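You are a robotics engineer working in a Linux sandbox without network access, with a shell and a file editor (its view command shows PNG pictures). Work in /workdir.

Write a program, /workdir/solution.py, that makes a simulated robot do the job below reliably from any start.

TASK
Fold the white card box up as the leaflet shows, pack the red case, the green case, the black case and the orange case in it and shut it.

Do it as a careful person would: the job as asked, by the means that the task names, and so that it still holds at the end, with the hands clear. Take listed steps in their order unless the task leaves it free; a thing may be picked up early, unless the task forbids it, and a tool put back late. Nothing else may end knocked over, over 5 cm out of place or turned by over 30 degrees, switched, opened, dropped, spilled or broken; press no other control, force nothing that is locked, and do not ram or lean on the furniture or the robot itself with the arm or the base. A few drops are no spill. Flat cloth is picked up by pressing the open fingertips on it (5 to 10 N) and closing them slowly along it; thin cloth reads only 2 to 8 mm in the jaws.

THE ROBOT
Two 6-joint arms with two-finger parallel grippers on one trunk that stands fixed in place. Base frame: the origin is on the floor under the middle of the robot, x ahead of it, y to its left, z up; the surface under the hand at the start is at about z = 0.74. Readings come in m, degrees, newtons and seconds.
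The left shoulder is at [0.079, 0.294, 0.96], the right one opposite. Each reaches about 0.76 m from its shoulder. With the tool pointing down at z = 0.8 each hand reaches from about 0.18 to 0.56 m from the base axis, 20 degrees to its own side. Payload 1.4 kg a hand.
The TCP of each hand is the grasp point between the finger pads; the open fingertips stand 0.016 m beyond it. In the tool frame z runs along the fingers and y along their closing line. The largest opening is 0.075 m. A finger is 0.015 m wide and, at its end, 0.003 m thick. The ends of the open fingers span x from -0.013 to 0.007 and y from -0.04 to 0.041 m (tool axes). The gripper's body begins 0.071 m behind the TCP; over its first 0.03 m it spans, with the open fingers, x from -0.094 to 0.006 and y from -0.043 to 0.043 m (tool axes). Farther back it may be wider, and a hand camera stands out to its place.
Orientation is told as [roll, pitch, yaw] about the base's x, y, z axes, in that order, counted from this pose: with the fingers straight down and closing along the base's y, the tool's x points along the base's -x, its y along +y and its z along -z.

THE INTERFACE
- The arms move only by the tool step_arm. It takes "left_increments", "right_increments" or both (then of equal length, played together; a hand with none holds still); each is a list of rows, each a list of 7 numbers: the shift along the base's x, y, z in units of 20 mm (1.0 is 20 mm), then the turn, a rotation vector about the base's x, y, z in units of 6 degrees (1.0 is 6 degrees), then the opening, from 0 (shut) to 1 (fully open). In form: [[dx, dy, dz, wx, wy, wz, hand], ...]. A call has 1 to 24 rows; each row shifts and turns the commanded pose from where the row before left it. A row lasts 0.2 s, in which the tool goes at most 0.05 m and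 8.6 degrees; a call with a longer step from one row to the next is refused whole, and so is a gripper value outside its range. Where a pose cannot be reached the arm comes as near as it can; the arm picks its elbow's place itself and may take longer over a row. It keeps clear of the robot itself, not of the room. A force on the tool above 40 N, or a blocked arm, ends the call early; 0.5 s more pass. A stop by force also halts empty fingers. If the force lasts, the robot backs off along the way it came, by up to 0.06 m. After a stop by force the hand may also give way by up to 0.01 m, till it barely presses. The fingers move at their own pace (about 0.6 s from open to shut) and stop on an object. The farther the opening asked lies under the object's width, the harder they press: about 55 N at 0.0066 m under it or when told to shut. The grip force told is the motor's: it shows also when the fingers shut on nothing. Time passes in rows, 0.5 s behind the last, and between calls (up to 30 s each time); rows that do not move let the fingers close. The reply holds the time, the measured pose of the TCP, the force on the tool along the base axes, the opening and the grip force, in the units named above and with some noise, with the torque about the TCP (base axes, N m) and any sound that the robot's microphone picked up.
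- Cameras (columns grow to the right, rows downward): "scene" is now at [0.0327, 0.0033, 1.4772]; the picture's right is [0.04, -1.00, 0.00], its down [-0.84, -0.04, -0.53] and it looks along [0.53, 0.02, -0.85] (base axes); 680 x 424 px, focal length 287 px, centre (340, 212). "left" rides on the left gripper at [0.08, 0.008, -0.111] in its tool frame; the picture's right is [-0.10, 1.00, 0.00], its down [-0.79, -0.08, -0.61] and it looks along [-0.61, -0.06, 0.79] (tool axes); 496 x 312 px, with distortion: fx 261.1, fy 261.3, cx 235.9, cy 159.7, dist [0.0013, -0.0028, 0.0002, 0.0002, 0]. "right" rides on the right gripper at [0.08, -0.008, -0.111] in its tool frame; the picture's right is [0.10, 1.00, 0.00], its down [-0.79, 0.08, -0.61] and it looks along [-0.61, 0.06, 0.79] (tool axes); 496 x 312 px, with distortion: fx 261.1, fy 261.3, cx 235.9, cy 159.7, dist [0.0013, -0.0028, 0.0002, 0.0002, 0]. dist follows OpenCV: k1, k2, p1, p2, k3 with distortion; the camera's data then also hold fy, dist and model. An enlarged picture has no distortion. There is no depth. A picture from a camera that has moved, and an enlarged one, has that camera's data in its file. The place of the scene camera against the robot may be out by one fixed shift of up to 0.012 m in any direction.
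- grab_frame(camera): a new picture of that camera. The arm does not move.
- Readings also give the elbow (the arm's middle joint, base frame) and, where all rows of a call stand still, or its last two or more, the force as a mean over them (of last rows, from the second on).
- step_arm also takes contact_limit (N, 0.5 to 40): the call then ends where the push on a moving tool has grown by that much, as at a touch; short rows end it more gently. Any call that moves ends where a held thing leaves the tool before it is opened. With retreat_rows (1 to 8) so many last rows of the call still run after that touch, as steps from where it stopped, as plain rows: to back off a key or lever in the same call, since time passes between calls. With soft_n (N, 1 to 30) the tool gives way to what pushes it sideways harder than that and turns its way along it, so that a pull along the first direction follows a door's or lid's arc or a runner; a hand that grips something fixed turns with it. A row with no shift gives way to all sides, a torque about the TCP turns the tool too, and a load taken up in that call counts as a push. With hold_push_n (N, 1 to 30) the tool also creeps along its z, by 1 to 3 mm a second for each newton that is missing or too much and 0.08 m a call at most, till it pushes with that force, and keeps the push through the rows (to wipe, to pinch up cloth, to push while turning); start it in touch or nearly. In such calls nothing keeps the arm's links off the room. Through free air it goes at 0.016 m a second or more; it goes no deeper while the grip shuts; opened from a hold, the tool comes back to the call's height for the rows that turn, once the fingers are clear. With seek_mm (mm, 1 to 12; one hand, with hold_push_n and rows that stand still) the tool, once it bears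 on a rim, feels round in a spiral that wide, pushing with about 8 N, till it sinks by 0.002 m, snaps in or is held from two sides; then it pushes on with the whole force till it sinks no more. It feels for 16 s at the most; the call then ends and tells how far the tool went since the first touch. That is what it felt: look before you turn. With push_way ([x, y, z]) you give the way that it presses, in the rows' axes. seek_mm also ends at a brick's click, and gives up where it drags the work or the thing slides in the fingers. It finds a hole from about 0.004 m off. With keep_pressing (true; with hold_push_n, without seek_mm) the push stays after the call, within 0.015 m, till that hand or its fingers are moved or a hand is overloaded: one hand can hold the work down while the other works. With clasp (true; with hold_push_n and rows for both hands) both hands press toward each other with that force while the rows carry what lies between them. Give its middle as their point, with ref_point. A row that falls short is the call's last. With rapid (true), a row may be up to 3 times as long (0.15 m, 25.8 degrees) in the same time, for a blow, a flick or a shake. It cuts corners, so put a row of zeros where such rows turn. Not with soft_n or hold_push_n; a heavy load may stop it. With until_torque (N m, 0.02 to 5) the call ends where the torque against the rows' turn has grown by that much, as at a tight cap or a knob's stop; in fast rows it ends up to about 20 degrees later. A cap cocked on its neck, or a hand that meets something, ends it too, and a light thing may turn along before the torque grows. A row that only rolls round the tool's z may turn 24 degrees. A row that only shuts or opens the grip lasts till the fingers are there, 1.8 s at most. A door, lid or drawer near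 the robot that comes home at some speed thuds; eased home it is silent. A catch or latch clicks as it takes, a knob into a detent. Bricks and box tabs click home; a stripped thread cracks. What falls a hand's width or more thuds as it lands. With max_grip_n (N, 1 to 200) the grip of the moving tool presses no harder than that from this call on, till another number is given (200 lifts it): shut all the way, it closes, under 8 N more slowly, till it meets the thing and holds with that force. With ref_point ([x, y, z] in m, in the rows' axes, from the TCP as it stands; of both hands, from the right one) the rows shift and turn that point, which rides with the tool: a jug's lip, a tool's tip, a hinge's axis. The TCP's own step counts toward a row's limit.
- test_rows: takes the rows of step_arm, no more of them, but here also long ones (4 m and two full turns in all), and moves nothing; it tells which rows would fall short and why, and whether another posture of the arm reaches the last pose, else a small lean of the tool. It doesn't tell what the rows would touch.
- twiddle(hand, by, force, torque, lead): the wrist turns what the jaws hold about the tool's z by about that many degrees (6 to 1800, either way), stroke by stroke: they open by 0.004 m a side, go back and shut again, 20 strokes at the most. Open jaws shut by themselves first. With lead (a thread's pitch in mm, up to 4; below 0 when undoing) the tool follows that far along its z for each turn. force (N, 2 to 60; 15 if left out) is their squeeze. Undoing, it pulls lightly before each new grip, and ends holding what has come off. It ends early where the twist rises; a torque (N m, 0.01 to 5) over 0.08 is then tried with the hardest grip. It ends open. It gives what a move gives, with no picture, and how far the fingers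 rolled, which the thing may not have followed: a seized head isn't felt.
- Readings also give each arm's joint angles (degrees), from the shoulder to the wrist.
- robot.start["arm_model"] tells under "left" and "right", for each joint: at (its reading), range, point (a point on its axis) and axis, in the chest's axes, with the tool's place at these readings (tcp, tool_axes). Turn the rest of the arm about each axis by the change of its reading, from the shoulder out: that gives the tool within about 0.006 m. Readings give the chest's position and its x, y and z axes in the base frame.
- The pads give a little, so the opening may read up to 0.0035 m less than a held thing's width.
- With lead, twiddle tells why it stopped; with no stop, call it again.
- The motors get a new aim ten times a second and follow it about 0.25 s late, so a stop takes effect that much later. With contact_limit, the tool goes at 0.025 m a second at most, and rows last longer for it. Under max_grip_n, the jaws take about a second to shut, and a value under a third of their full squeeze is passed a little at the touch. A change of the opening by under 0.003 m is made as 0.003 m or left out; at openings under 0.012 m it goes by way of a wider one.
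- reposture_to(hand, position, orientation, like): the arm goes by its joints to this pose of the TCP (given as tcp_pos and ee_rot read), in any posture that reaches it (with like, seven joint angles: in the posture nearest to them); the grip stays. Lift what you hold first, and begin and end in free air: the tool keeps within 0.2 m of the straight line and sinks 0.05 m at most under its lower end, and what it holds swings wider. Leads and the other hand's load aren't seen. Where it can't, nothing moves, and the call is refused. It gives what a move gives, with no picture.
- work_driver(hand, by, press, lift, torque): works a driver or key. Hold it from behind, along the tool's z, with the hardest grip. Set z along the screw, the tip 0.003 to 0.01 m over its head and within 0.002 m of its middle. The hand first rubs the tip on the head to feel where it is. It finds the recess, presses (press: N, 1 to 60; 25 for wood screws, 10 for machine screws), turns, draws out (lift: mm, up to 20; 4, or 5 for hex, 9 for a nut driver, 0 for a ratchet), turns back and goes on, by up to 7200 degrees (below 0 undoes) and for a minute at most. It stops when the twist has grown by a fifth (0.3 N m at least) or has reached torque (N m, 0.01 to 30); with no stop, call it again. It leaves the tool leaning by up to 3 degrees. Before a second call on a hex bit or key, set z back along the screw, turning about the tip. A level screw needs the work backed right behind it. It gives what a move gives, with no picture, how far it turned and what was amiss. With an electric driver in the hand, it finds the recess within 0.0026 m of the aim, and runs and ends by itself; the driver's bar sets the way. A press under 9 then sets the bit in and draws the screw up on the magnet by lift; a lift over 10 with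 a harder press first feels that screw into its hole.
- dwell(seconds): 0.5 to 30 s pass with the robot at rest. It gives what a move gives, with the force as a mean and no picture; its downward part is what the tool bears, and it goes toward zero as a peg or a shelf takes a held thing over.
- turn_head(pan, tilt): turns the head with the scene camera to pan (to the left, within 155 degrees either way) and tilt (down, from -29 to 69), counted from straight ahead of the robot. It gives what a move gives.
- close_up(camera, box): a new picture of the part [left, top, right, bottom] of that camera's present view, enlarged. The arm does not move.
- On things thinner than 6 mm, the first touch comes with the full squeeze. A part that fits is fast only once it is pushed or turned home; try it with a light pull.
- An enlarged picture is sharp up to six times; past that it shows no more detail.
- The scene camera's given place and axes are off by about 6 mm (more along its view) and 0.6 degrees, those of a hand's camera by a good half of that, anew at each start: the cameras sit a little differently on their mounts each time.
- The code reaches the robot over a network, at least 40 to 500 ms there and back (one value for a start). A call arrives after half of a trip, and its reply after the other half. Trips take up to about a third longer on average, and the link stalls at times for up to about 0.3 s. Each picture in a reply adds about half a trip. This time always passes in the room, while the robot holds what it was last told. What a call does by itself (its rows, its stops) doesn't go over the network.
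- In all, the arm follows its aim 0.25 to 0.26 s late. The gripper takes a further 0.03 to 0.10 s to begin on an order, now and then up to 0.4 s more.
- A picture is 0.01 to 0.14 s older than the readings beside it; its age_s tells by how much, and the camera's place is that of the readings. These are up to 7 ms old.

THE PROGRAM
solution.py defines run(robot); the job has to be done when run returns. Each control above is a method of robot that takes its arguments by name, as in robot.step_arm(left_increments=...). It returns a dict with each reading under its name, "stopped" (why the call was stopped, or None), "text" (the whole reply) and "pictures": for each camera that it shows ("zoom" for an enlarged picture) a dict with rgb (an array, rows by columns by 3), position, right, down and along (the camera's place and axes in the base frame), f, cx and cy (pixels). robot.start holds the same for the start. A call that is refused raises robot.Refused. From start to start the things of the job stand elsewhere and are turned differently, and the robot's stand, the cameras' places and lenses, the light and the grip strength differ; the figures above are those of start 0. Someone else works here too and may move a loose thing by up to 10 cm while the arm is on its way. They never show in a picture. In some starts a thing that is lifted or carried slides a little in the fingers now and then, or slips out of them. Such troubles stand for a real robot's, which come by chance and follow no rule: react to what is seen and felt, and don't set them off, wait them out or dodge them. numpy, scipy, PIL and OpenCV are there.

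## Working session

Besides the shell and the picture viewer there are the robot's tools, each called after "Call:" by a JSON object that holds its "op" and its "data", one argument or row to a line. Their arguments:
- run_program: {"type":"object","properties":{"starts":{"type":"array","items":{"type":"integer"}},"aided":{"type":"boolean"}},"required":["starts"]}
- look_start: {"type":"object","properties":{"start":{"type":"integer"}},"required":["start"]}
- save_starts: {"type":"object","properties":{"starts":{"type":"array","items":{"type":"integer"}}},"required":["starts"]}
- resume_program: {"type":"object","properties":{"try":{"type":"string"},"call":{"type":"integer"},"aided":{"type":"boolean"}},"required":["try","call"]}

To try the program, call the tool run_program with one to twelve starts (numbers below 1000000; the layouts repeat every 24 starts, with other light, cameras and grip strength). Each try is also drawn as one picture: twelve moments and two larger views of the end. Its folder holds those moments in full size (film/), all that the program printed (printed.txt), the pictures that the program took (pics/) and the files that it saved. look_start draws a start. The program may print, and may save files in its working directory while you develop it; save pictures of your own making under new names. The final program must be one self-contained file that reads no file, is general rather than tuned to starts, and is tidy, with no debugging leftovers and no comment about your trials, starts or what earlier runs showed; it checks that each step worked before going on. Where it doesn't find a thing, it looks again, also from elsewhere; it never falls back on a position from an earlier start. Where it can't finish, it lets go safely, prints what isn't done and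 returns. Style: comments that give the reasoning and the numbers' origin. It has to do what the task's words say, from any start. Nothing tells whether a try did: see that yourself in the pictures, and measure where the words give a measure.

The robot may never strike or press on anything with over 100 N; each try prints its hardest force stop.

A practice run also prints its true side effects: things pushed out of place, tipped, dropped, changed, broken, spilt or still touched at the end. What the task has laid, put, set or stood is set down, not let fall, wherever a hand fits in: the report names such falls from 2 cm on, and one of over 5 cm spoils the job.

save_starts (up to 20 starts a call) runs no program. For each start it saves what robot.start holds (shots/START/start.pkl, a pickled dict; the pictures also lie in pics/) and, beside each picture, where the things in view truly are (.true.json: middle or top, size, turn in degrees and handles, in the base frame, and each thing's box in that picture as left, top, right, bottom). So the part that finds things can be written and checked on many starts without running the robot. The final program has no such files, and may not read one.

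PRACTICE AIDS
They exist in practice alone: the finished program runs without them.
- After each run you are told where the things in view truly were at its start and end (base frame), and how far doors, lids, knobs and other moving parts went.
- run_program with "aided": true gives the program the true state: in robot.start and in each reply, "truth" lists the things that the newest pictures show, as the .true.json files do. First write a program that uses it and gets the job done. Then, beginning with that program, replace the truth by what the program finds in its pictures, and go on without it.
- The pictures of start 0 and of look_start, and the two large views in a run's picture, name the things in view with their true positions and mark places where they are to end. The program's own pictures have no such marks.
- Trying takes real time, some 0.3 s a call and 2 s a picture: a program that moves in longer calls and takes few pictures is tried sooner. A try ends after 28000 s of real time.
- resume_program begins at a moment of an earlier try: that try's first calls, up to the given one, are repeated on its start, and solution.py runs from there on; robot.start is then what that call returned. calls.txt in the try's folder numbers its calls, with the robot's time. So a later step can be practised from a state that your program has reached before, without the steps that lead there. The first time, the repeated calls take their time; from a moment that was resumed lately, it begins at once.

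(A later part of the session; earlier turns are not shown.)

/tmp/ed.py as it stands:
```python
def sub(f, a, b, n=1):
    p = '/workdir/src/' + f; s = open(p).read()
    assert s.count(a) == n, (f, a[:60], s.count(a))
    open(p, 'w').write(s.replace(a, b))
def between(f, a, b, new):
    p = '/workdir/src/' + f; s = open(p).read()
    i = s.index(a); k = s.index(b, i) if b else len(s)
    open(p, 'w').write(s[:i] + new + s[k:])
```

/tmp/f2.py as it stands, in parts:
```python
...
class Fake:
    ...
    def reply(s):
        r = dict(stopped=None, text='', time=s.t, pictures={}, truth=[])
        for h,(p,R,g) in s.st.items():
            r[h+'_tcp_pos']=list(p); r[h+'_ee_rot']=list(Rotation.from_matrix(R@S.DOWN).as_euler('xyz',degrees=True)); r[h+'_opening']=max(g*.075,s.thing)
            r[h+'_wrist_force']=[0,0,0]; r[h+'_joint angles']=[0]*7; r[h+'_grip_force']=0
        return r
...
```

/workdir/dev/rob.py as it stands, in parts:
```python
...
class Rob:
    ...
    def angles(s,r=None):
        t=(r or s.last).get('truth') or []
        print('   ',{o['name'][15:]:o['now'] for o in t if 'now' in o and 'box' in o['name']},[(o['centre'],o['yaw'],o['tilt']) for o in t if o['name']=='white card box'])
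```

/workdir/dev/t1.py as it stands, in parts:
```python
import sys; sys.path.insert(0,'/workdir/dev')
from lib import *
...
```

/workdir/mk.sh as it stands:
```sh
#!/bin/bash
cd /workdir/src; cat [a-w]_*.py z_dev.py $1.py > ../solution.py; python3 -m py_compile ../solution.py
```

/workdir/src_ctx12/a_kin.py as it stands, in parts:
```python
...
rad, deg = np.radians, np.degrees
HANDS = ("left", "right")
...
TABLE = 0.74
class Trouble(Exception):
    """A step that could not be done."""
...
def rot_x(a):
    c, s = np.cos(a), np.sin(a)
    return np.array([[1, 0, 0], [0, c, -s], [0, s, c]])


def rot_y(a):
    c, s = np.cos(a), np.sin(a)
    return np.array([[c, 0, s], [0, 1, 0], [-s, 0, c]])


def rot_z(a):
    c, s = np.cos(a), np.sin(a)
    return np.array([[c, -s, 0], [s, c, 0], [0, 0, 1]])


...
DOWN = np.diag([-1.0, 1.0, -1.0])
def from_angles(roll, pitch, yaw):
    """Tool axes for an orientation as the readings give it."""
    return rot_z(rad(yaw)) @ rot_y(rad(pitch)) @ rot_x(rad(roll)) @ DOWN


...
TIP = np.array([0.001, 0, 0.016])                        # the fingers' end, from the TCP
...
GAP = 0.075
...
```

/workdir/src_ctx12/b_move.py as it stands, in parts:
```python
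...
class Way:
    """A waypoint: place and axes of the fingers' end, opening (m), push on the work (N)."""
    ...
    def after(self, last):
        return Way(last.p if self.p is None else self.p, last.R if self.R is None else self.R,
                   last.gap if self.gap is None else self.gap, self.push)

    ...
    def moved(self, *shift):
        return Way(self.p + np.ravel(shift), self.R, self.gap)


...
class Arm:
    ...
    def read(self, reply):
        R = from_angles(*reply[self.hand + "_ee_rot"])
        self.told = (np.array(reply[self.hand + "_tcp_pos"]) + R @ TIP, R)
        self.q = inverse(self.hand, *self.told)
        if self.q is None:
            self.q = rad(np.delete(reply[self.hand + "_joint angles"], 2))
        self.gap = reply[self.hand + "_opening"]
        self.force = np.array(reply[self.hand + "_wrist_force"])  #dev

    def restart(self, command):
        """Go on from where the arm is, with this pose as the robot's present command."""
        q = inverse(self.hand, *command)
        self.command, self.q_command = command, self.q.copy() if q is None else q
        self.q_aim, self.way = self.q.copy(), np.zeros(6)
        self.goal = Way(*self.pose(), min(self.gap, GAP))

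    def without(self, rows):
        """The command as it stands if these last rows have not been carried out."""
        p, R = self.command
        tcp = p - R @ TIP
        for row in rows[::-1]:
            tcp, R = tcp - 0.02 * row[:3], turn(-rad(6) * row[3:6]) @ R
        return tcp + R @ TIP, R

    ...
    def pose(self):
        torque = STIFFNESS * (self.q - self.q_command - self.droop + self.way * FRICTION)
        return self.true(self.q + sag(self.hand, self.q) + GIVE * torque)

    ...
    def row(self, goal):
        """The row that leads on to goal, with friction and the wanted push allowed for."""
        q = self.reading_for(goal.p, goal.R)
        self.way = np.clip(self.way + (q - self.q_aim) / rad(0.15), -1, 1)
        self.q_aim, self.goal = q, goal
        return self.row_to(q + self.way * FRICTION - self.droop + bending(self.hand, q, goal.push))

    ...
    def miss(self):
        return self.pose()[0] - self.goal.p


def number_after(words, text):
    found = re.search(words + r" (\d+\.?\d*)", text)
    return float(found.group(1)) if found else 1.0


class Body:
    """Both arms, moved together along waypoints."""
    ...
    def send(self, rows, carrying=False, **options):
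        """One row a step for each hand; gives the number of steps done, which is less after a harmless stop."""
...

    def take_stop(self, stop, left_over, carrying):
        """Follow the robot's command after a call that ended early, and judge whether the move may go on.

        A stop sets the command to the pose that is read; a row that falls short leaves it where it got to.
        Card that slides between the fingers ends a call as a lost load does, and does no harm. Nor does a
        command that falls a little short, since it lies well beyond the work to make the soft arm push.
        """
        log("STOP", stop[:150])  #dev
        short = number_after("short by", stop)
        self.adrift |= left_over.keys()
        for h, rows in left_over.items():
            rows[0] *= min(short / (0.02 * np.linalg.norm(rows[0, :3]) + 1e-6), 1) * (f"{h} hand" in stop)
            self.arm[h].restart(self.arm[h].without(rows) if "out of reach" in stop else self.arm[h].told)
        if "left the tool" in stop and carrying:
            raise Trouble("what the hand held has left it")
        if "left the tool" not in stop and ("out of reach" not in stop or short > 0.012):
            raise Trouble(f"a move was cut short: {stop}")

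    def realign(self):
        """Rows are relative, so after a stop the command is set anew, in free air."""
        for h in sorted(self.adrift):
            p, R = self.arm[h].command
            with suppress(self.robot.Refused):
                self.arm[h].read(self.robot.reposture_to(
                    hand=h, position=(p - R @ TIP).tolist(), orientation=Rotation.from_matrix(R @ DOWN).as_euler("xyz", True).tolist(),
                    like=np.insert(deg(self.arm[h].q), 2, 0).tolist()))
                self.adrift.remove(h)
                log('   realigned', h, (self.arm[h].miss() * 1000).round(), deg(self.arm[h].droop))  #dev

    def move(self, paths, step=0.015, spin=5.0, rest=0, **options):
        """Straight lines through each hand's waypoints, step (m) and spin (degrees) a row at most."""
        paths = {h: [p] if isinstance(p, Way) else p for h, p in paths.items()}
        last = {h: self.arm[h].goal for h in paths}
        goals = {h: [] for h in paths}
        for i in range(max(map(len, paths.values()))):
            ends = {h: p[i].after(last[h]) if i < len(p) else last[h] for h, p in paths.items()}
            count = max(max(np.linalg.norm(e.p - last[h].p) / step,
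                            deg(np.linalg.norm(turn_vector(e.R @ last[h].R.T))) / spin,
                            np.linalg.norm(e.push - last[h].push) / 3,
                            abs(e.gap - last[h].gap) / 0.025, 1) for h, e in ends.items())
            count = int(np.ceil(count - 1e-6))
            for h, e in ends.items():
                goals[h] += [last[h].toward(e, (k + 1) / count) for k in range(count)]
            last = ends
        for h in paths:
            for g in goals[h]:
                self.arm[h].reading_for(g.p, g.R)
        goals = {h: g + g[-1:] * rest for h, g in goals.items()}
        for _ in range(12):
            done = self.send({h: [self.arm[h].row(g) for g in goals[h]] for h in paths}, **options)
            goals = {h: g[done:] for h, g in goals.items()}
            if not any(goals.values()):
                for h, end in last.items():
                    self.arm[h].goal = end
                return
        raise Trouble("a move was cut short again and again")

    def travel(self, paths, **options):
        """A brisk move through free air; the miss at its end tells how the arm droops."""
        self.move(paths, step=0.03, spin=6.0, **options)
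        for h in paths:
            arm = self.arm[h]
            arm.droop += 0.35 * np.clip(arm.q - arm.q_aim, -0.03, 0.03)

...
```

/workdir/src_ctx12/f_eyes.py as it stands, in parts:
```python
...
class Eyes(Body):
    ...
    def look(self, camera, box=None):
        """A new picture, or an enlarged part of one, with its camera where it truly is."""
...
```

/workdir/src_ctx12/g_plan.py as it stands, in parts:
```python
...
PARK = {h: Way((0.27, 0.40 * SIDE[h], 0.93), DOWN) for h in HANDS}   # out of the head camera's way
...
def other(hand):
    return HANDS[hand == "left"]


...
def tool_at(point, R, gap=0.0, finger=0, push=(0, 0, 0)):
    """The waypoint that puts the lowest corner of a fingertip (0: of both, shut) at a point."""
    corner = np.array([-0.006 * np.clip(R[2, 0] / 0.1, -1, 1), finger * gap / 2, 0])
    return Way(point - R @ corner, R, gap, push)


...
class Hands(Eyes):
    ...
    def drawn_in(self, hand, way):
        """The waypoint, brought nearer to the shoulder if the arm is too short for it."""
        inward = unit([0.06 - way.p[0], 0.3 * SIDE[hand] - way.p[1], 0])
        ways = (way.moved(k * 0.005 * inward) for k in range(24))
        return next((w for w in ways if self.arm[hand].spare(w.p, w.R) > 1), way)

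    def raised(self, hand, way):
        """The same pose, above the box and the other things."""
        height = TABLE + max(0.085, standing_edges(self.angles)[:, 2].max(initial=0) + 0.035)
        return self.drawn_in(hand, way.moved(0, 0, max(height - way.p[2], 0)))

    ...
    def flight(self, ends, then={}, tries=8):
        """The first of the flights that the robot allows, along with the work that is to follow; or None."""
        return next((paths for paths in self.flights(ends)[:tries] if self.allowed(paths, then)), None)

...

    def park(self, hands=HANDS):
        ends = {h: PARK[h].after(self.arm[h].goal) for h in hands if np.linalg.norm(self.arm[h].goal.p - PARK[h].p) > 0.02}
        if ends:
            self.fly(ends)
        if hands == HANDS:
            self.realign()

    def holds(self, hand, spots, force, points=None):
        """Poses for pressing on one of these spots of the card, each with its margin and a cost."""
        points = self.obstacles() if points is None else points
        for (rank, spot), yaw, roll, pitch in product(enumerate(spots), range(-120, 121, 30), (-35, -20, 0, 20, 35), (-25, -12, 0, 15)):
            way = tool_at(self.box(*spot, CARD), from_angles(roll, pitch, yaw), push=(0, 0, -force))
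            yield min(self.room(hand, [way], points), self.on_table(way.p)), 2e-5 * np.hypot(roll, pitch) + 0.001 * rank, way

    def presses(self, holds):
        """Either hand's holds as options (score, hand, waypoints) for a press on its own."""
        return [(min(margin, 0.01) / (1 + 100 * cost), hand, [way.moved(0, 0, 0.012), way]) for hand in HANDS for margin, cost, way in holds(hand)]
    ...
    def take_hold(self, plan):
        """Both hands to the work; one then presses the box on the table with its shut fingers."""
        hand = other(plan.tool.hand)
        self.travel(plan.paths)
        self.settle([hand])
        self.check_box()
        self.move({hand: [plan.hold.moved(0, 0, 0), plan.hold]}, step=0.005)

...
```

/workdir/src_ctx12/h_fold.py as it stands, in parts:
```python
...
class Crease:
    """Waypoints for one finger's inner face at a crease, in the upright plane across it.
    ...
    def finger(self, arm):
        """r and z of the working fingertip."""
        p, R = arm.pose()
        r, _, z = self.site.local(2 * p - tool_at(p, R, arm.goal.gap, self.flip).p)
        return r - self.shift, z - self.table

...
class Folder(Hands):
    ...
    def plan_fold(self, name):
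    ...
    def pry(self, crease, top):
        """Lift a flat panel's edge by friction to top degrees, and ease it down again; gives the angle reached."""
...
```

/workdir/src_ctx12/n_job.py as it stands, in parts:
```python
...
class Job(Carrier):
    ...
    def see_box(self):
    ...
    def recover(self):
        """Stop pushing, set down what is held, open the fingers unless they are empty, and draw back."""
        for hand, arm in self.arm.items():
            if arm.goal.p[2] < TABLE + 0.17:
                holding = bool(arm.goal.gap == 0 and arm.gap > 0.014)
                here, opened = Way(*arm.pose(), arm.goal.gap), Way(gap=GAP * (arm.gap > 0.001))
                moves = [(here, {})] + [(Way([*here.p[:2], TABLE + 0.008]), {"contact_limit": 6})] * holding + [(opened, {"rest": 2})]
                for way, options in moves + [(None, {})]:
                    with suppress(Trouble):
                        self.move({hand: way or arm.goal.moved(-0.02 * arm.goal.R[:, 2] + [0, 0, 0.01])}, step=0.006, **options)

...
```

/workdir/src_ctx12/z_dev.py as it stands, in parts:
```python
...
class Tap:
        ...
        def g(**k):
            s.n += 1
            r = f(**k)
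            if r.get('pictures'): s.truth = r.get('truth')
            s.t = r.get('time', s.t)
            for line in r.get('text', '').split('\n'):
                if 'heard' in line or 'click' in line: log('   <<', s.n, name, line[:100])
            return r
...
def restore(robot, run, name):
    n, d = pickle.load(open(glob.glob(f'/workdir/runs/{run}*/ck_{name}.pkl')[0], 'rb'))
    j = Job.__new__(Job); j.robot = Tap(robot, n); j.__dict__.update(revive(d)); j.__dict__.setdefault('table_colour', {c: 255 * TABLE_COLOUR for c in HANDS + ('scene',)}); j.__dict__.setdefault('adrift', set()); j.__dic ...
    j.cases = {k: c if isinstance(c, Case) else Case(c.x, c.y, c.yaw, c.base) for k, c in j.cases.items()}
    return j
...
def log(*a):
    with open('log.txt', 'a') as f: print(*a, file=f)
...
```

```bash
cd /workdir && python3 - <<'EOF'
import sys
sys.path.insert(0,'/workdir/dev')
from ed import *
between('b_move.py', '    def take_stop(', '    def move(', '''    def take_stop(self, stop, left_over, carrying):
        """Follow the robot's command after a call that ended early, and judge whether the move may go on.

        A row that falls short leaves the command where it got to. A little of that does no harm, since
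        the command lies well beyond the work to make the soft arm push. Any other stop sets both hands'
        commands to the poses that are read. Card that slides between the fingers makes such a stop, as
        a lost load does, and does no harm either.
        """
        log("STOP", stop[:150])  #dev
        if "out of reach" in stop:
            short = number_after("short by", stop)
            for h, rows in left_over.items():
                rows[0] *= min(short / (0.02 * np.linalg.norm(rows[0, :3]) + 1e-6), 1) * (f"{h} hand" in stop)
                self.arm[h].restart(self.arm[h].without(rows))
            harmless = short <= 0.012
        else:
            for arm in self.arm.values():
                arm.restart(arm.told)
            harmless = "left the tool" in stop and not carrying
        self.adrift = set(HANDS)
        if not harmless:
            raise Trouble(f"a move was cut short: {stop}")

    def swing_to(self, hand, way):
        """Let the robot find its own way through free air. Unlike rows, which are relative, this sets the command anew."""
        arm = copy(self.arm[hand])
        arm.row(way)
        p, R = arm.command
        with suppress(self.robot.Refused):
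            arm.read(self.robot.reposture_to(
                hand=hand, position=(p - R @ TIP).tolist(), orientation=Rotation.from_matrix(R @ DOWN).as_euler("xyz", True).tolist(),
                like=np.insert(deg(arm.q_command), 2, 0).tolist()))
            self.arm[hand] = arm
            self.adrift.discard(hand)
            log('   realigned', hand, (arm.miss() * 1000).round(), deg(arm.droop))  #dev

''')
between('b_move.py', '        goals = {h: g + g[-1:] * rest for h, g in goals.items()}', '    def travel(', '''        goals = {h: g + g[-1:] * rest for h, g in goals.items()}
        ends = {h: last.get(h, self.arm[h].goal) for h in HANDS}
        for _ in range(12):
            done = self.send({h: [self.arm[h].row(g) for g in ways] for h, ways in goals.items()}, **options)
            count = max(map(len, goals.values())) - done
            if count == 0:
                for h in goals:
                    self.arm[h].goal = ends[h]
                return
            goals = {h: goals[h][done:] if h in goals else [ends[h]] * count for h in HANDS}
        raise Trouble("a move was cut short again and again")

''')
between('g_plan.py', '    def park(', '    def holds(', '''    def park(self, hands=HANDS):
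        """Out of the way. If no flight is free, the hands rise by what a swing may sink, and swing there."""
        ends = {h: PARK[h].after(self.arm[h].goal) for h in hands}
        away = {h: end for h, end in ends.items() if np.linalg.norm(self.arm[h].goal.p - end.p) > 0.02}
        paths = away and self.flight(away)
        if paths:
            self.travel(paths)
        for h in [] if paths else away:
            self.adrift.add(h)
            with suppress(Trouble):
                self.move({h: self.drawn_in(h, self.raised(h, self.arm[h].goal).moved(0, 0, 0.05))})
        for h in 2 * list(hands):   # one hand may have to clear the way for the other
            if h in self.adrift and self.arm[h].pose()[0][2] > TABLE + 0.08:
                self.swing_to(h, ends[h])

''')
sub('b_move.py', '''        self.gap = reply[self.hand + "_opening"]
''', '''        self.gap = reply[self.hand + "_opening"]
        self.laden = reply[self.hand + "_grip_force"] > 5 and self.gap > 0.014   # wider than any card, so a case
''')
sub('n_job.py', '''                holding = bool(arm.goal.gap == 0 and arm.gap > 0.014)
                here, opened = Way(*arm.pose(), arm.goal.gap), Way(gap=GAP * (arm.gap > 0.001))
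                moves = [(here, {})] + [(Way([*here.p[:2], TABLE + 0.008]), {"contact_limit": 6})] * holding + [(opened, {"rest": 2})]''',
'''                here, opened = Way(*arm.pose(), 0 if arm.laden else arm.goal.gap), Way(gap=GAP * (arm.gap > 0.001))
                moves = [(here, {})] + [(Way([*here.p[:2], TABLE + 0.008]), {"contact_limit": 6})] * arm.laden + [(opened, {"rest": 2})]''')
EOF
cat src/m_carry.py
```

```text
# ---------------------------------------------------------------- moving the box and the cases

# Places for the cases in the box frame: clear of the flap, which comes down behind the front wall.
SLOTS = list(product((0.029, -0.02), (0.03, -0.03)))


def riding(frame, grip, lift=0.0, gap=None):
    """The waypoint of a grip that is given in a frame."""
    return Way(frame(grip.p) + [0, 0, lift], frame.R @ grip.R, grip.gap if gap is None else gap, grip.push)


def footprint(angles):
    """Points on the edges of the box's panels and within them, in the box frame."""
    return np.vstack([folded(name, np.vstack([points, (points + points.mean(0)) / 2]), angles) for name, points in EDGES.items()])


def distances(places, points):
    """How far each place is from the nearest of the points, seen from above."""
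    return KDTree(points[:, :2]).query(np.atleast_2d(places)[:, :2])[0] if len(points) else np.ones(len(np.atleast_2d(places)))


class Carrier(Closer):
    """Slides the box to where the hands can work on it, and carries the cases."""

    def clearance(self, place):
        """How far the box would be from other things and from the robot's plate, and its floor from tipping off the table."""
        points = place(extent(self.angles))
        return min(self.around.clearance(points).min(), points[:, 0].min() - 0.15, place.x - self.around.front - 0.03)

    def box_grips(self):
        """Grips (cost, wall, waypoint in the box frame): 22 mm deep on a standing side, or else
        with the open fingertips pressed on the floor, where they hold better than the table does."""
        standing = [name for name in SIDES if self.angles[name] > 55]
        for name, upright, yaw, pitch in product(standing, (False, True), (0, 180), (0, 15, -15, -30)):
            s, lean = np.sign(PANELS[name][1][1]), 0 if upright else 90 - self.angles[name]
            point = (0, s * (0.0865 + 0.02 * np.sin(rad(lean))), 0.021)
            yield 1e-4 * abs(pitch) + 0.002 * upright, name, Way(point, rot_x(rad(-s * lean)) @ from_angles(0, pitch, yaw), 0.045)
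        for yaw, pitch in product(range(0, 360, 45), (0, -20)) if not standing else ():
            yield 1e-4 * abs(pitch), "floor", tool_at(np.array([0, 0, CARD]), from_angles(0, pitch, yaw), 0.07, push=(0, 0, -12))

    def plan_carry(self, target):
        """Hand, grip and places on the way to target; only a part of the way, if no grip lasts for all of it."""
        least, options = min(0.01, self.clearance(self.box) - 0.003), []
        grips = [(min(self.room(h, [riding(self.box, grip.moved(-back * grip.R[:, 2])) for back in (0, 0.03)], self.obstacles([wall])), 0.012), cost, h, grip)
                 for cost, wall, grip in self.box_grips() for h in HANDS]
        for lead in (1, 2, 0.5):
            path = [self.box.toward(target, t ** (1 / lead), t ** lead) for t in np.linspace(0, 1, 13)]
            if min(map(self.clearance, path)) > least:
                for margin, cost, hand, grip in grips:
                    count = 0
                    while count < len(path) and (left := min(margin, self.room(hand, [riding(path[count], grip)], self.around.points))) > 0:
                        margin, count = left, count + 1
                    options.append((count - 5.5 + margin - cost - 0.001 * (lead != 1), hand, grip, path[:count]))
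        return best_of(options)

    def carry(self, hand, grip, path):
        self.fly({hand: riding(self.box, grip.moved(-0.03 * grip.R[:, 2]))})
        self.settle([hand])
        self.check_box()
        self.move({hand: riding(self.box, grip).moved(0, 0, 0)}, step=0.008)
        if grip.push.any():
            self.move({hand: [riding(place, grip) for place in path]}, step=0.006, spin=2.0)
            self.let_go(hand)
        else:
            self.move({hand: Way(gap=0.0)}, rest=4, max_grip_n=20)
            if self.arm[hand].gap < 0.001:
                raise Trouble("the fingers missed the side wall")
            ways = [riding(place, grip, 0.004, 0.0) for place in path] + [riding(path[-1], grip, 0, 0.0)]
            self.move({hand: ways}, step=0.01, spin=3.0, carrying=True)
            self.move({hand: Way(gap=grip.gap)}, rest=2)
        self.note_box(path[-1])

    def note_box(self, place):
        """The box has a new place, and the packed cases have gone along with it."""
        for name in filter(self.packed, SHARES):
            case = self.cases[name]
            self.cases[name] = Case(*place(self.box.local(case.origin))[:2], case.yaw + place.yaw - self.box.yaw, CARD, case.standing)
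        self.box = place

    def packed(self, name):
        """Is the case in the box, clear of the flap's way?"""
        if name not in self.cases:
            return False
        u, v, _ = self.box.local(self.cases[name].corners).T
        return u.min() > -0.047 and u.max() < 0.061 and abs(v).max() < 0.076

    def unpacked(self):
        """The cases still to be packed, with any that lies so near to an earlier one that it may lean on it."""
        done = []
        for name in filter(self.packed, SHARES):
            if all(np.linalg.norm(self.cases[name].origin - self.cases[earlier].origin) > 0.041 for earlier in done):
                done.append(name)
        return [name for name in SHARES if name not in done]

    def case_points(self, leave):
        return np.vstack([NOTHING] + [case.rim() for name, case in self.cases.items() if name != leave])

    def plan_case(self, name, places, yaws):
        """Hand, grip and last waypoint that bring a case to one of the places (cost, point), turned to one of the yaws."""
        points, grips, options = np.vstack([self.obstacles(), self.case_points(name)]), [], []
        # The fingers turn a case square to themselves, so they may stand askew by 20 degrees.
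        for hand, quarter, skew, pitch in product(HANDS, range(0, 360, 90), (0, 20, -20), (0, -15, -30, -42, 15)):
            grip = Way((0, 0, 0.007), from_angles(0, pitch, quarter + skew), 0.07 if skew else 0.06)
            way = riding(self.cases[name], grip)
            # The hand's camera may find the case some millimetres farther off.
            margin = min(self.room(hand, [way, way.moved(0, 0, 0.02)], points), self.room(hand, [way.moved(0.01, -0.005 * SIDE[hand], 0.02)]), 0.01)
            if margin > 0:
                grips.append((margin - 1e-4 * abs(pitch) - 2e-4 * abs(skew), hand, pitch, grip))
        for hand, pitch in {grip[1:3] for grip in grips}:
            score, _, _, grip = max((g for g in grips if g[1:3] == (hand, pitch)), key=lambda g: g[0])
            for (cost, point), yaw in product(places, yaws):
                end = Way(point + grip.p, from_angles(0, pitch, yaw), 0.05)
                margin = min(self.room(hand, [end, end.moved(0, 0, 0.04)], points), 0.008)
                if margin > 0:
                    spin = np.linalg.norm(turn_vector(end.R @ riding(self.cases[name], grip).R.T))
                    options.append((1 + score + margin - cost - 0.001 * spin, hand, grip, end))
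        return best_of(options)

    def watch(self, hand, name, case, within):
        """A fresh sight of a case that a hand is closing in on."""
        seen = see_again(self.look(hand), name, case, 0.3) or fit_case(self.look_at(case.corners, 8), name, case)
        log('   seen', name, seen and ((seen.origin - case.origin)[:2] * 1000).round(1))  #dev
        if seen is None or abs(wrap(seen.yaw - case.yaw)) > 0.25 or np.linalg.norm(seen.origin - case.origin) > within:
            raise Moved(f"the {name} case has been moved")
        return seen

    def pick(self, name, hand, grip):
        """Close in on a case by sight and grip it."""
        case = self.cases.pop(name)
        self.fly({hand: self.drawn_in(hand, riding(case, grip, 0.06))})
        case = self.watch(hand, name, case, 0.015)
        self.move({hand: riding(case, grip, 0.02)})
        self.settle([hand])
        case = self.watch(hand, name, case, 0.008)
        self.move({hand: riding(case, grip)}, step=0.008)
        self.watch(hand, name, case, 0.008)
        self.move({hand: Way(gap=0.0)}, rest=4, max_grip_n=20)
        if not (CASE_HEIGHT if case.standing else CASE) - 0.006 < self.arm[hand].gap < CASE + 0.004:
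            raise Trouble(f"the fingers missed the {name} case")
        return case

    def move_case(self, name, hand, grip, end):
        """Carry a case no higher than it takes to clear what lies on the way."""
        arm, case = self.arm[hand], self.pick(name, hand, grip)
        height = arm.pose()[0][2] - case.origin[2]      # of the fingers' end above the case's underside
        yaw = np.arctan2(end.R[1, 1], end.R[0, 1]) + np.pi / 2 * (arm.gap > 0.03)
        start, points = arm.goal, np.vstack([self.obstacles(), self.case_points(name)])
        ways = dense([Way(w.p, w.R, 0.0) for w in [start] + self.swing(hand, start, end)], 0.015)
        for way in ways:
            near = points[np.linalg.norm(points[:, :2] - way.p[:2], axis=1) < 0.055]
            way.p[2] = near[:, 2].max(initial=TABLE + 0.005) + 0.012 + height
        self.move({hand: [self.drawn_in(hand, way) for way in ways]}, step=0.018, carrying=True)
        log('   came', (arm.miss() * 1000).round(), deg(arm.q - arm.q_aim), 'droop', deg(arm.droop))  #dev
        self.settle([hand])

        # The case may sit off the fingers' middle, or have slid there: the hand makes up for that.
        along = np.cross(end.R[:, 1], [0, 0, 1])
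        edge = top_edge(self.look(hand), name, arm.pose()[0] + [0, 0, CASE_HEIGHT - height], along)
        off = 0 if edge is None or case.standing else np.clip(edge - CASE / 2, -0.015, 0.015)
        log('   in hand', round(off * 1000, 1), 'height', round(height * 1000, 1), 'pitch', round(deg(np.arcsin(end.R[2, 0]))), 'miss', (arm.miss() * 1000).round())  #dev
        down = Way(end.p - off * along + [0, 0, height - grip.p[2]])
        self.move({hand: [arm.goal.moved(-off * along), down, Way(push=(0, 0, -2))]}, step=0.006, carrying=True)
        log('   down miss', (arm.miss() * 1000).round(), deg(arm.q - arm.q_aim), arm.way, arm.force)  #dev
        self.move({hand: Way(gap=end.gap)}, rest=2)
        self.move({hand: arm.goal.moved(0, 0, 0.04)})
        self.cases[name] = Case(*end.p[:2], yaw, end.p[2] - grip.p[2] - TABLE, case.standing)

    def pack(self, name):
        others = np.array([case.origin for other_name, case in self.cases.items() if other_name != name]).reshape(-1, 3)
        points = [self.box(u, v, CARD) for u, v in SLOTS]
        free = [(0.01 * np.linalg.norm(p - self.cases[name].origin), p) for p in points if distances(p, others)[0] > 0.036]
        try:
            plan = self.plan_case(name, free, deg(self.box.yaw) + np.array([0, 180]))
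        except Trouble:
            self.set_aside(name, NOTHING, NOTHING)
        else:
            self.move_case(name, *plan)

    def set_aside(self, name, busy, later):
        """Put a case down within easy reach, clear of the busy points and if possible of those needed later."""
        grid = np.array(list(product(np.arange(self.around.front + 0.04, 0.66, 0.015), np.arange(-0.45, 0.45, 0.015), [TABLE])))
        busy = np.vstack([busy, self.box(footprint(self.angles))])
        clear = np.min([self.around.clearance(grid), distances(grid, busy) - 0.015, distances(grid, self.case_points(name))], axis=0)
        reach = np.hypot(grid[:, 0] - 0.06, abs(grid[:, 1]) - 0.3)
        cost = (0.05 * np.linalg.norm(grid - self.cases[name].origin, axis=1) + 0.4 * np.maximum(abs(reach - 0.36) - 0.1, 0)
                - 0.6 * np.minimum(clear, 0.06) - 0.5 * np.minimum(distances(grid, later), 0.065))
        order = [i for i in np.argsort(cost) if clear[i] > 0.04]
        for first in range(0, min(len(order), 240), 24):
            try:
                plan = self.plan_case(name, [(cost[i], grid[i]) for i in order[first:first + 24:3]], range(0, 360, 45))
            except Trouble:
                continue
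            log('  aside', name, plan[0], plan[2].p)  #dev
            return self.move_case(name, *plan)
        self.draw_near(name)

    def draw_near(self, name):
        """A case that can't be gripped where it lies is raked nearer, with the shut fingers laid over its far edge."""
        case, options = self.cases.pop(name), []
        points = np.vstack([self.obstacles(), self.case_points(name)])
        taken = np.vstack([points, self.box(footprint(self.angles))])
        for hand, pitch, roll, veer, over in product(HANDS, (25, 45, 52, 58), (0, 60, -60, 90, -90, 105, -105), (0, 35, -35, 70, -70), (0.012, 0.006, -0.01)):
            facing = rot_z(np.arctan2(case.y - 0.3 * SIDE[hand], case.x - 0.06))
            R, pull = facing @ from_angles(0, -pitch, 0) @ rot_z(rad(roll)), facing @ rot_z(rad(veer)) @ [-1, 0, 0]
            edge = case.corners[:4].mean(0) - pull * CASE / 2 / abs(pull @ case.R).max()
            way = tool_at(edge - over * pull - [0, 0, max(over, 0) / 2], R, push=(0, 0, -3))
            ways = [way.moved(0, 0, 0.03), way, Way(way.p + 0.07 * pull, R, 0.0, way.push + 1.5 * pull)]
            track = case.origin + np.outer([0.035, 0.07], pull)
            margin = min(self.room(hand, ways, points), distances(track, taken).min() - 0.03, self.on_table(track[1]) - 0.02, 0.003)
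            options.append((margin * np.cos(rad(veer)) ** 2 * (1 + 60 * over - (pitch + abs(roll) / 3) / 400), hand, ways))
        hand, ways = self.reach(options)
        log('  draw', hand, ways[1].p, ways[1].R[:, 2], ways[1].R[:, 0], (ways[1].p - case.origin) * 1000, self.arm[hand].miss() * 1000); self.move({hand: ways[1]}, step=0.005); log(self.arm[hand].miss() * 1000); snap(self, hand)  #dev
        self.move({hand: ways[1:]}, step=0.004)
        self.move({hand: [Way(), self.drawn_in(hand, ways[2].toward(ways[0], 0.25).moved(0, 0, 0.015))]}, step=0.006)
```

```bash
cd /workdir && grep "^P15\|^P14\|^P16" runs/100_start5/log.txt; cat > src/x2.py <<'EOF'
class C2(Crease):
    def at(self, r, z, push=(0, 0), tilt=None, gap=0.045):
        R = self.site.R @ rot_z(rad(self.skew)) @ rot_y(rad(self.tilt)) @ rot_x(rad(-self.flip * self.lean)) @ from_angles(0, 0, -90 * self.flip)
        return tool_at(self.site(r + self.shift, self.along, z + self.table), R, gap, self.flip, self.site.R @ [push[0], 0, push[1]])
def run(robot):
    j = restore(robot, '100_start5', 15)
    for a in j.arm.values(): a.laden = False
    Z = []
    Body.trace = lambda j, c: Z.append(round(c.finger(j.arm[c.hand])[1] * 1000))
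    name = 'left wing'; res = {}
    for rep in range(4):
        j.park(); j.look('scene'); j.see_box(); j.angles[name] = 0
        plan = j.plan_fold(name); h = plan.tool.hand; a = j.arm[h]
        j.take_hold(plan)
        for v in VARIANTS:
            tilt, lean, skew = v
            c = C2(j.box, name, h, plan.tool.flip, lean, (-.006, 0.006, -0.002, .002)[rep]); c.tilt, c.skew = tilt, skew
            Z.clear()
            j.move({h: c.at(c.length + .012, .008)})
            try: j.pry(c, 9)
            except Trouble as e:
                Z[-1:] = ['SLIP']
                j.move({h: [Way(*a.pose(), a.goal.gap)]}); j.move({h: a.goal.moved(0, 0, .008), other(h): plan.hold})
            res.setdefault(v, []).append(','.join(map(str, Z)))
        j.recover()
    for v, r in res.items(): log('V', v, *r)
    j.adrift = set(HANDS); j.flight = lambda *a, **k: None; j.park(); log([a.pose()[0] for a in j.arm.values()])
VARIANTS = [(9, 0, 0), (9, 5, 3), (9, -5, -3), (4, 0, 0), (4, 5, 3), (4, -5, -3), (9, 10, 5), (9, -10, -5)]
EOF
./mk.sh x2
```

```text
P14 call 459 t 694 cpu 37: ['left wing'] 0
P15 call 489 t 751 cpu 39: ['left wing'] 1
P16 call 517 t 805 cpu 41: ['left wing'] 2
```

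Call:
{"op": "resume_program", "data": {
  "try": "100_start5",
  "call": 489,
  "aided": true
}}

```text
start 5: the program ran to its end; ended at 1191 s after 305 calls; force stops 0; side effects: none; picture: runs/108_start5/film.png
truly, at the start (base frame, m): white card box middle [0.405, 0.007, 0.741], turned -101.0 degrees; red case middle [0.381, 0.198, 0.749], turned -165.0 degrees; white card box inside top [0.407, 0.006, 0.743], turned -101.0 degrees; green case middle [0.512, 0.246, 0.749], turned -146.0 degrees; black case middle [0.454, -0.258, 0.749], turned -124.0 degrees; orange case middle [0.418, -0.162, 0.749], turned 21.0 degrees; white card box left front ear middle [0.341, 0.128, 0.741], turned to -0.0 degrees (shut 90.0, open 0.0); white card box right side middle [0.385, -0.1, 0.741], turned to 0.0 degrees (shut 90.0, open 0.0); white card box left side middle [0.425, 0.113, 0.741], turned to 0.0 degrees (shut 90.0, open 0.0); white card box right front ear middle [0.302, -0.084, 0.741], turned to -0.0 degrees (shut 90.0, open 0.0); white card box right back ear middle [0.467, -0.115, 0.741], turned to 0.0 degrees (shut 90.0, open 0.0); slim brass core middle [0.34, -0.33, 0.751], turned -90.0 degrees; white card box front wall middle [0.323, 0.022, 0.741], turned to -0.0 degrees (shut 90.0, open 0.0); white card box wall top middle [0.299, 0.026, 0.741], turned to -0.0 degrees (shut 90.0, open 0.0); white card box inner wall middle [0.275, 0.031, 0.741], turned to 0.0 degrees (shut 90.0, open 0.0); white card box left back ear middle [0.506, 0.098, 0.741], turned to 0.0 degrees (shut 90.0, open 0.0)
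truly, at the end (base frame, m): white card box middle [0.38, 0.014, 0.742], turned -2.0 degrees; red case middle [0.384, 0.387, 0.749], turned 180.0 degrees; white card box inside top [0.38, 0.016, 0.743], turned -2.0 degrees; green case middle [0.517, 0.327, 0.749], turned -135.0 degrees; black case middle [0.454, -0.258, 0.749], turned -124.0 degrees; orange case middle [0.352, -0.225, 0.749], turned 0.0 degrees; stout brass core middle [0.34, -0.39, 0.751], turned -90.0 degrees; slim brass core middle [0.34, -0.33, 0.751], turned -90.0 degrees; pressure plate middle [0.325, -0.5, 0.744], turned -90.0 degrees; yellow mould half middle [0.43, -0.36, 0.748], turned -90.0 degrees; white card box lid flap middle [0.389, 0.248, 0.742], turned to 0.1 degrees (shut 90.0, open 0.0); mould clamp middle [0.46, -0.5, 0.776], turned -90.0 degrees; white card box left lid wing middle [0.288, 0.181, 0.742], turned to 0.5 degrees (shut 90.0, open 0.0); thumb nut middle [0.34, -0.615, 0.747], turned -90.0 degrees; brass sprue bush middle [0.52, -0.36, 0.762], turned -90.0 degrees; bush block middle [0.52, -0.36, 0.75], turned -90.0 degrees
truly, parts that move: white card box left front ear turns from 90 (shut) to 0 (open) degrees: -0 at the start, -0 to 89.5 on the way, 89.5 at the end; white card box right side turns from 90 (shut) to 0 (open) degrees: 0 at the start, 0 to 88.7 on the way, 88.6 at the end; white card box left side turns from 90 (shut) to 0 (open) degrees: 0 at the start, 0 to 88.7 on the way, 88.6 at the end; white card box right front ear turns from 90 (shut) to 0 (open) degrees: -0 at the start, -0 to -0 on the way, -0 at the end; white card box right back ear turns from 90 (shut) to 0 (open) degrees: 0 at the start, 0 to 89.2 on the way, 89.1 at the end; white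 card box front wall turns from 90 (shut) to 0 (open) degrees: -0 at the start, -0 to 89.3 on the way, 89.3 at the end; white card box wall top turns from 90 (shut) to 0 (open) degrees: -0 at the start, -0 to 82.5 on the way, 82.5 at the end; white card box inner wall turns from 90 (shut) to 0 (open) degrees: 0 at the start, 0 to 96.4 on the way, 96.4 at the end
```

```bash
cd /workdir && cat runs/$(ls runs | tail -1)/log.txt | cut -c1-200
```

```text
 s17 (0.3780, 0.0161, 89.2) [-0.   1.1  0.2] [0. 0.] fw=90 wt=90 iw=90 ls=90 lfe=90 lbe=90 lw=3/0 rs=90 rfe=90 rbe=90 rw=94
  plan 0.0254 left {'flip': 1, 'lean': 0}
  check 0.0
 s18 (0.3780, 0.0159, 89.0) [ 0.   0.9 -0. ] [0. 0.] fw=90 wt=90 iw=90 ls=90 lfe=90 lbe=90 lw=3/0 rs=90 rfe=90 rbe=90 rw=94
  plan 0.0253 left {'flip': 1, 'lean': 0}
  check 0.0
 s19 (0.3785, 0.0155, 88.7) [-0.5  1.5 -0.3] [0. 0.] fw=90 wt=90 iw=90 ls=90 lfe=90 lbe=90 lw=3/0 rs=90 rfe=90 rbe=90 rw=94
  plan 0.0253 left {'flip': 1, 'lean': 0}
  check 0.0
 s20 (0.3790, 0.0152, 88.1) [0.  1.2 0.1] [0. 0.] fw=90 wt=90 iw=90 ls=90 lfe=90 lbe=90 lw=3/0 rs=90 rfe=90 rbe=90 rw=94
  plan 0.0257 left {'flip': 1, 'lean': 0}
  check 0.0
V (9, 0, 0) 3,6 4,7 4,8 2,4,6
V (9, 5, 3) 3,6 3,6 4,7 4,7
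V (9, -5, -3) 4,6 4,6 4,7 3,5,6
V (4, 0, 0) 4,7 4,6 3,6 3,6
V (4, 5, 3) 4,7 3,6 4,7 3,6
V (4, -5, -3) 4,6 3,7 3,6 4,6
V (9, 10, 5) 4,SLIP 5,SLIP 4,6 3,6
V (9, -10, -5) 4,6 3,6 3,5,6 4,7
   realigned left [ 2.  5. -4.] [ 0.52 -0.36 -0.18  1.03  0.07  0.55]
   realigned right [-2. -3. -1.] [ 0.22  0.28 -0.61  0.3  -0.1   0.06]
[array([0.27, 0.4 , 0.93]), array([ 0.27, -0.4 ,  0.93])]
```

```bash
cd /workdir && cat > src/x2.py <<'EOF'
def run(robot):
    j = restore(robot, '100_start5', 15)
    for a in j.arm.values(): a.laden = False
    Z = []
    Body.trace = lambda j, c: Z.append(round(c.finger(j.arm[c.hand])[1] * 1000))
    res = []
    for name, seq in SEQ:
        j.park(); j.look('scene'); j.see_box(); j.angles[name] = 0
        plan = j.plan_fold(name); h = plan.tool.hand; a = j.arm[h]
        j.take_hold(plan); out = []
        for k, along in enumerate(seq):
            c = Crease(j.box, name, h, plan.tool.flip, 0, along / 1000)
            Z.clear()
            if k: j.move({h: c.at(c.length + .012, .010)})
            try: j.pry(c, 9)
            except Trouble as e:
                Z[-1:] = ['SLIP']
                j.move({h: [Way(*a.pose(), a.goal.gap)]}); j.move({h: a.goal.moved(0, 0, .008), other(h): plan.hold})
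            out.append(f"{along}:t{c.table*1000:.1f}:" + ','.join(map(str, Z)))
        log('V', name, *out)
        j.recover()
SEQ = [('left wing', (0, 0, 0, 4, 0)), ('left wing', (4, 0, -4, 0, 1)), ('left wing', (-4, 0, 4, 0, -1)), ('left wing', (0, 4, 0, -4)), ('flap', (0, 4, 0, -4, 8)), ('flap', (4, 0, -4, 0, -8))]
EOF
./mk.sh x2
```

```text
(no output)
```

Call:
{"op": "resume_program", "data": {
  "try": "100_start5",
  "call": 489,
  "aided": true
}}

```text
start 5: the program ran to its end; ended at 1228 s after 320 calls; force stops 0; side effects: none; picture: runs/109_start5/film.png
truly, at the start (base frame, m): white card box middle [0.405, 0.007, 0.741], turned -101.0 degrees; red case middle [0.381, 0.198, 0.749], turned -165.0 degrees; white card box inside top [0.407, 0.006, 0.743], turned -101.0 degrees; green case middle [0.512, 0.246, 0.749], turned -146.0 degrees; black case middle [0.454, -0.258, 0.749], turned -124.0 degrees; orange case middle [0.418, -0.162, 0.749], turned 21.0 degrees; white card box left front ear middle [0.341, 0.128, 0.741], turned to -0.0 degrees (shut 90.0, open 0.0); white card box right side middle [0.385, -0.1, 0.741], turned to 0.0 degrees (shut 90.0, open 0.0); white card box left side middle [0.425, 0.113, 0.741], turned to 0.0 degrees (shut 90.0, open 0.0); white card box right front ear middle [0.302, -0.084, 0.741], turned to -0.0 degrees (shut 90.0, open 0.0); white card box right back ear middle [0.467, -0.115, 0.741], turned to 0.0 degrees (shut 90.0, open 0.0); slim brass core middle [0.34, -0.33, 0.751], turned -90.0 degrees; white card box front wall middle [0.323, 0.022, 0.741], turned to -0.0 degrees (shut 90.0, open 0.0); white card box wall top middle [0.299, 0.026, 0.741], turned to -0.0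 degrees (shut 90.0, open 0.0); white card box inner wall middle [0.275, 0.031, 0.741], turned to 0.0 degrees (shut 90.0, open 0.0); white card box left back ear middle [0.506, 0.098, 0.741], turned to 0.0 degrees (shut 90.0, open 0.0)
truly, at the end (base frame, m): white card box middle [0.382, 0.012, 0.742], turned -3.0 degrees; red case middle [0.384, 0.387, 0.749], turned 180.0 degrees; white card box inside top [0.382, 0.014, 0.743], turned -3.0 degrees; green case middle [0.517, 0.327, 0.749], turned -135.0 degrees; black case middle [0.454, -0.258, 0.749], turned -124.0 degrees; white card box lid flap middle [0.396, 0.246, 0.742], turned to 0.9 degrees (shut 90.0, open 0.0); white card box back wall middle [0.387, 0.095, 0.742], turned to -0.0 degrees (shut 90.0, open 0.0); white card box lid middle [0.392, 0.173, 0.741], turned to 0.0 degrees (shut 90.0, open 0.0); white card box left back ear middle [0.323, 0.074, 0.763], turned to 89.0 degrees (shut 90.0, open 0.0); white card box left lid wing middle [0.294, 0.182, 0.742], turned to 0.8 degrees (shut 90.0, open 0.0); white card box right back ear middle [0.448, 0.067, 0.763], turned to 89.1 degrees (shut 90.0, open 0.0); white card box right lid wing middle [0.473, 0.171, 0.757], turned to 92.6 degrees (shut 90.0, open 0.0); white card box left side middle [0.295, 0.017, 0.763], turned to 88.6 degrees (shut 90.0, open 0.0); white card box right side middle [0.469, 0.007, 0.763], turned to 88.6 degrees (shut 90.0, open 0.0); white card box inner wall middle [0.379, -0.043, 0.764], turned to 96.4 degrees (shut 90.0, open 0.0); white card box wall top middle [0.379, -0.046, 0.785], turned to 82.5 degrees (shut 90.0, open 0.0)
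truly, parts that move: white card box left front ear turns from 90 (shut) to 0 (open) degrees: -0 at the start, -0 to 89.5 on the way, 89.5 at the end; white card box right side turns from 90 (shut) to 0 (open) degrees: 0 at the start, 0 to 88.7 on the way, 88.6 at the end; white card box left side turns from 90 (shut) to 0 (open) degrees: 0 at the start, 0 to 88.7 on the way, 88.6 at the end; white card box right front ear turns from 90 (shut) to 0 (open) degrees: -0 at the start, -0 to -0 on the way, -0 at the end; white card box right back ear turns from 90 (shut) to 0 (open) degrees: 0 at the start, 0 to 89.2 on the way, 89.1 at the end; white card box front wall turns from 90 (shut) to 0 (open) degrees: -0 at the start, -0 to 89.3 on the way, 89.3 at the end; white card box wall top turns from 90 (shut) to 0 (open) degrees: -0 at the start, -0 to 82.5 on the way, 82.5 at the end; white card box inner wall turns from 90 (shut) to 0 (open) degrees: 0 at the start, 0 to 96.4 on the way, 96.4 at the end
```

```bash
cd /workdir && grep -v "check\|plan" runs/$(ls runs | tail -1)/log.txt | cut -c1-140
```

```text
 s17 (0.3780, 0.0161, 89.2) [-0.   1.1  0.2] [0. 0.] fw=90 wt=90 iw=90 ls=90 lfe=90 lbe=90 lw=3/0 rs=90 rfe=90 rbe=90 rw=94
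V left wing 0:t-0.5:3,6 0:t-0.4:3,5,6 0:t-0.6:2,5,7 4:t-0.5:2,5,6 0:t-0.5:3,5,7
 s18 (0.3793, 0.0157, 88.6) [-0.7  0.7 -0.4] [0. 0.] fw=90 wt=90 iw=90 ls=90 lfe=90 lbe=90 lw=4/1 rs=90 rfe=90 rbe=90 rw=94
V left wing 4:t-0.4:2,5,6 0:t-0.5:2,4,6 -4:t-0.6:3,6 0:t-0.5:4,7 1:t-0.5:3,5
 s19 (0.3808, 0.0153, 87.8) [-0.2  1.3 -0.2] [0. 0.] fw=90 wt=90 iw=90 ls=90 lfe=90 lbe=90 lw=3/1 rs=90 rfe=90 rbe=90 rw=94
V left wing -4:t-0.5:3,5 0:t-0.7:2,4,6 4:t-0.5:3,5,6 0:t-0.4:2,4,6 -1:t-0.6:3,6
 s20 (0.3814, 0.0148, 87.3) [-0.6  0.8  0.3] [0. 0.] fw=90 wt=90 iw=90 ls=90 lfe=90 lbe=90 lw=3 rs=90 rfe=90 rbe=90 rw=93
V left wing 0:t-0.4:3,5,6 4:t-0.4:3,6 0:t-0.5:3,5,7 -4:t-0.5:3,5,6
 s21 (0.3822, 0.0141, 86.6) [ 0.2  1.1 -0.4] [0. 0.] fw=90 wt=90 iw=90 ls=90 lfe=90 lbe=90 lw=3 rs=90 rfe=90 rbe=90 rw=94
V flap 0:t-0.5:4,7 4:t-0.7:4,8 0:t-0.7:3,7 -4:t-0.6:3,6 8:t-0.6:3,6
 s22 (0.3821, 0.0136, 86.6) [ 0.1  1.6 -0.4] [0. 0.] fw=90 wt=90 iw=90 ls=90 lfe=90 lbe=90 lw=3/1 rs=90 rfe=90 rbe=90 rw=94
V flap 4:t-0.6:2,6 0:t-0.6:3,7 -4:t-0.6:4,6 0:t-0.6:3,7 -8:t-0.5:2,6
```

```bash
cd /workdir && diff runs/106_start5/solution.py runs/109_start5/solution.py | grep -v '"""' | cut -c1-130 | head -120 | grep "^[<>]" | grep -v "^> " | head -70; sed -n '490,512p' runs/106_start5/calls.txt | tr '\n' ';'; echo; sed -n '490,512p' runs/109_start5/calls.txt | tr '\n' ';'
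```

```text
<         A stop sets the command to the pose that is read; a row that falls short leaves it where it got to.
<         Card that slides between the fingers ends a call as a lost load does, and does no harm. Nor does a
<         command that falls a little short, since it lies well beyond the work to make the soft arm push.
<         short = number_after("short by", stop)
<         self.adrift |= left_over.keys()
<         for h, rows in left_over.items():
<             rows[0] *= min(short / (0.02 * np.linalg.norm(rows[0, :3]) + 1e-6), 1) * (f"{h} hand" in stop)
<             self.arm[h].restart(self.arm[h].without(rows) if "out of reach" in stop else self.arm[h].told)
<         if "left the tool" in stop and carrying:
<             raise Trouble("what the hand held has left it")
<         if "left the tool" not in stop and ("out of reach" not in stop or short > 0.012):
<     def realign(self):
<         for h in sorted(self.adrift):
<             p, R = self.arm[h].command
<             with suppress(self.robot.Refused):
<                 self.arm[h].read(self.robot.reposture_to(
<                     hand=h, position=(p - R @ TIP).tolist(), orientation=Rotation.from_matrix(R @ DOWN).as_euler("xyz", True).to
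<                     like=np.insert(deg(self.arm[h].q), 2, 0).tolist()))
<                 self.adrift.remove(h)
<                 log('   realigned', h, (self.arm[h].miss() * 1000).round(), deg(self.arm[h].droop))  #dev
<             done = self.send({h: [self.arm[h].row(g) for g in goals[h]] for h in paths}, **options)
<             goals = {h: g[done:] for h, g in goals.items()}
<             if not any(goals.values()):
<                 for h, end in last.items():
<                     self.arm[h].goal = end
<         ends = {h: PARK[h].after(self.arm[h].goal) for h in hands if np.linalg.norm(self.arm[h].goal.p - PARK[h].p) > 0.02}
<         if ends:
<             self.fly(ends)
<         if hands == HANDS:
<             self.realign()
<                 holding = bool(arm.goal.gap == 0 and arm.gap > 0.014)
<                 here, opened = Way(*arm.pose(), arm.goal.gap), Way(gap=GAP * (arm.gap > 0.001))
<                 moves = [(here, {})] + [(Way([*here.p[:2], TABLE + 0.008]), {"contact_limit": 6})] * holding + [(opened, {"rest"
< class C2(Crease):
<     def at(self, r, z, push=(0, 0), tilt=None, gap=0.045):
<         R = self.site.R @ rot_z(rad(self.skew)) @ rot_y(rad(self.tilt - self.k * deg(z / gap))) @ rot_x(rad(-self.flip * self.le
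<         return tool_at(self.site(r + self.shift, self.along, z + self.table), R, gap, self.flip, self.site.R @ [push[0], 0, push
<     done = set()
<     for name, tilt, k, lean, skew, press in VARIANTS:
<         if name in done: continue
<         c = C2(j.box, name, h, plan.tool.flip, lean); c.tilt, c.skew, c.k = tilt, skew, k; c.press *= press
<         j.take_hold(plan); Z.clear()
<         try: j.pry(c, 40)
<         except Trouble as e: Z[-1] = 'SLIP'
<         log('V', name, tilt, k, lean, skew, press, ':', *Z)
<         if len(Z) > 2 and Z[-2] > 11: done.add(name)
490 751.1 s grab_frame;491 751.3 s close_up;492 752.4 s test_rows;493 756.9 s step_arm;494 761.3 s step_arm;495 765.4 s step_arm;496 765.5 s close_up;497 768.4 s step_arm;498 769.8 s step_arm;499 771.0 s step_arm;500 772.2 s step_arm;501 773.3 s step_arm;502 778.7 s step_arm;503 780.5 s step_arm;504 782.2 s step_arm;505 784.6 s step_arm;506 785.8 s step_arm;507 787.5 s step_arm;508 787.7 s test_rows;509 792.0 s step_arm;510 796.2 s step_arm;511 800.2 s step_arm;512 800.3 s grab_frame;
490 751.1 s grab_frame;491 751.3 s close_up;492 752.5 s test_rows;493 757.0 s step_arm;494 761.4 s step_arm;495 765.5 s step_arm;496 766.3 s step_arm;497 767.1 s step_arm;498 767.2 s close_up;499 770.1 s step_arm;500 771.7 s step_arm;501 772.9 s step_arm;502 774.1 s step_arm;503 775.1 s step_arm;504 776.0 s step_arm;505 777.6 s step_arm;506 778.4 s step_arm;507 779.8 s step_arm;508 781.1 s step_arm;509 782.3 s step_arm;510 783.3 s step_arm;511 784.1 s step_arm;512 784.9 s step_arm;
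```

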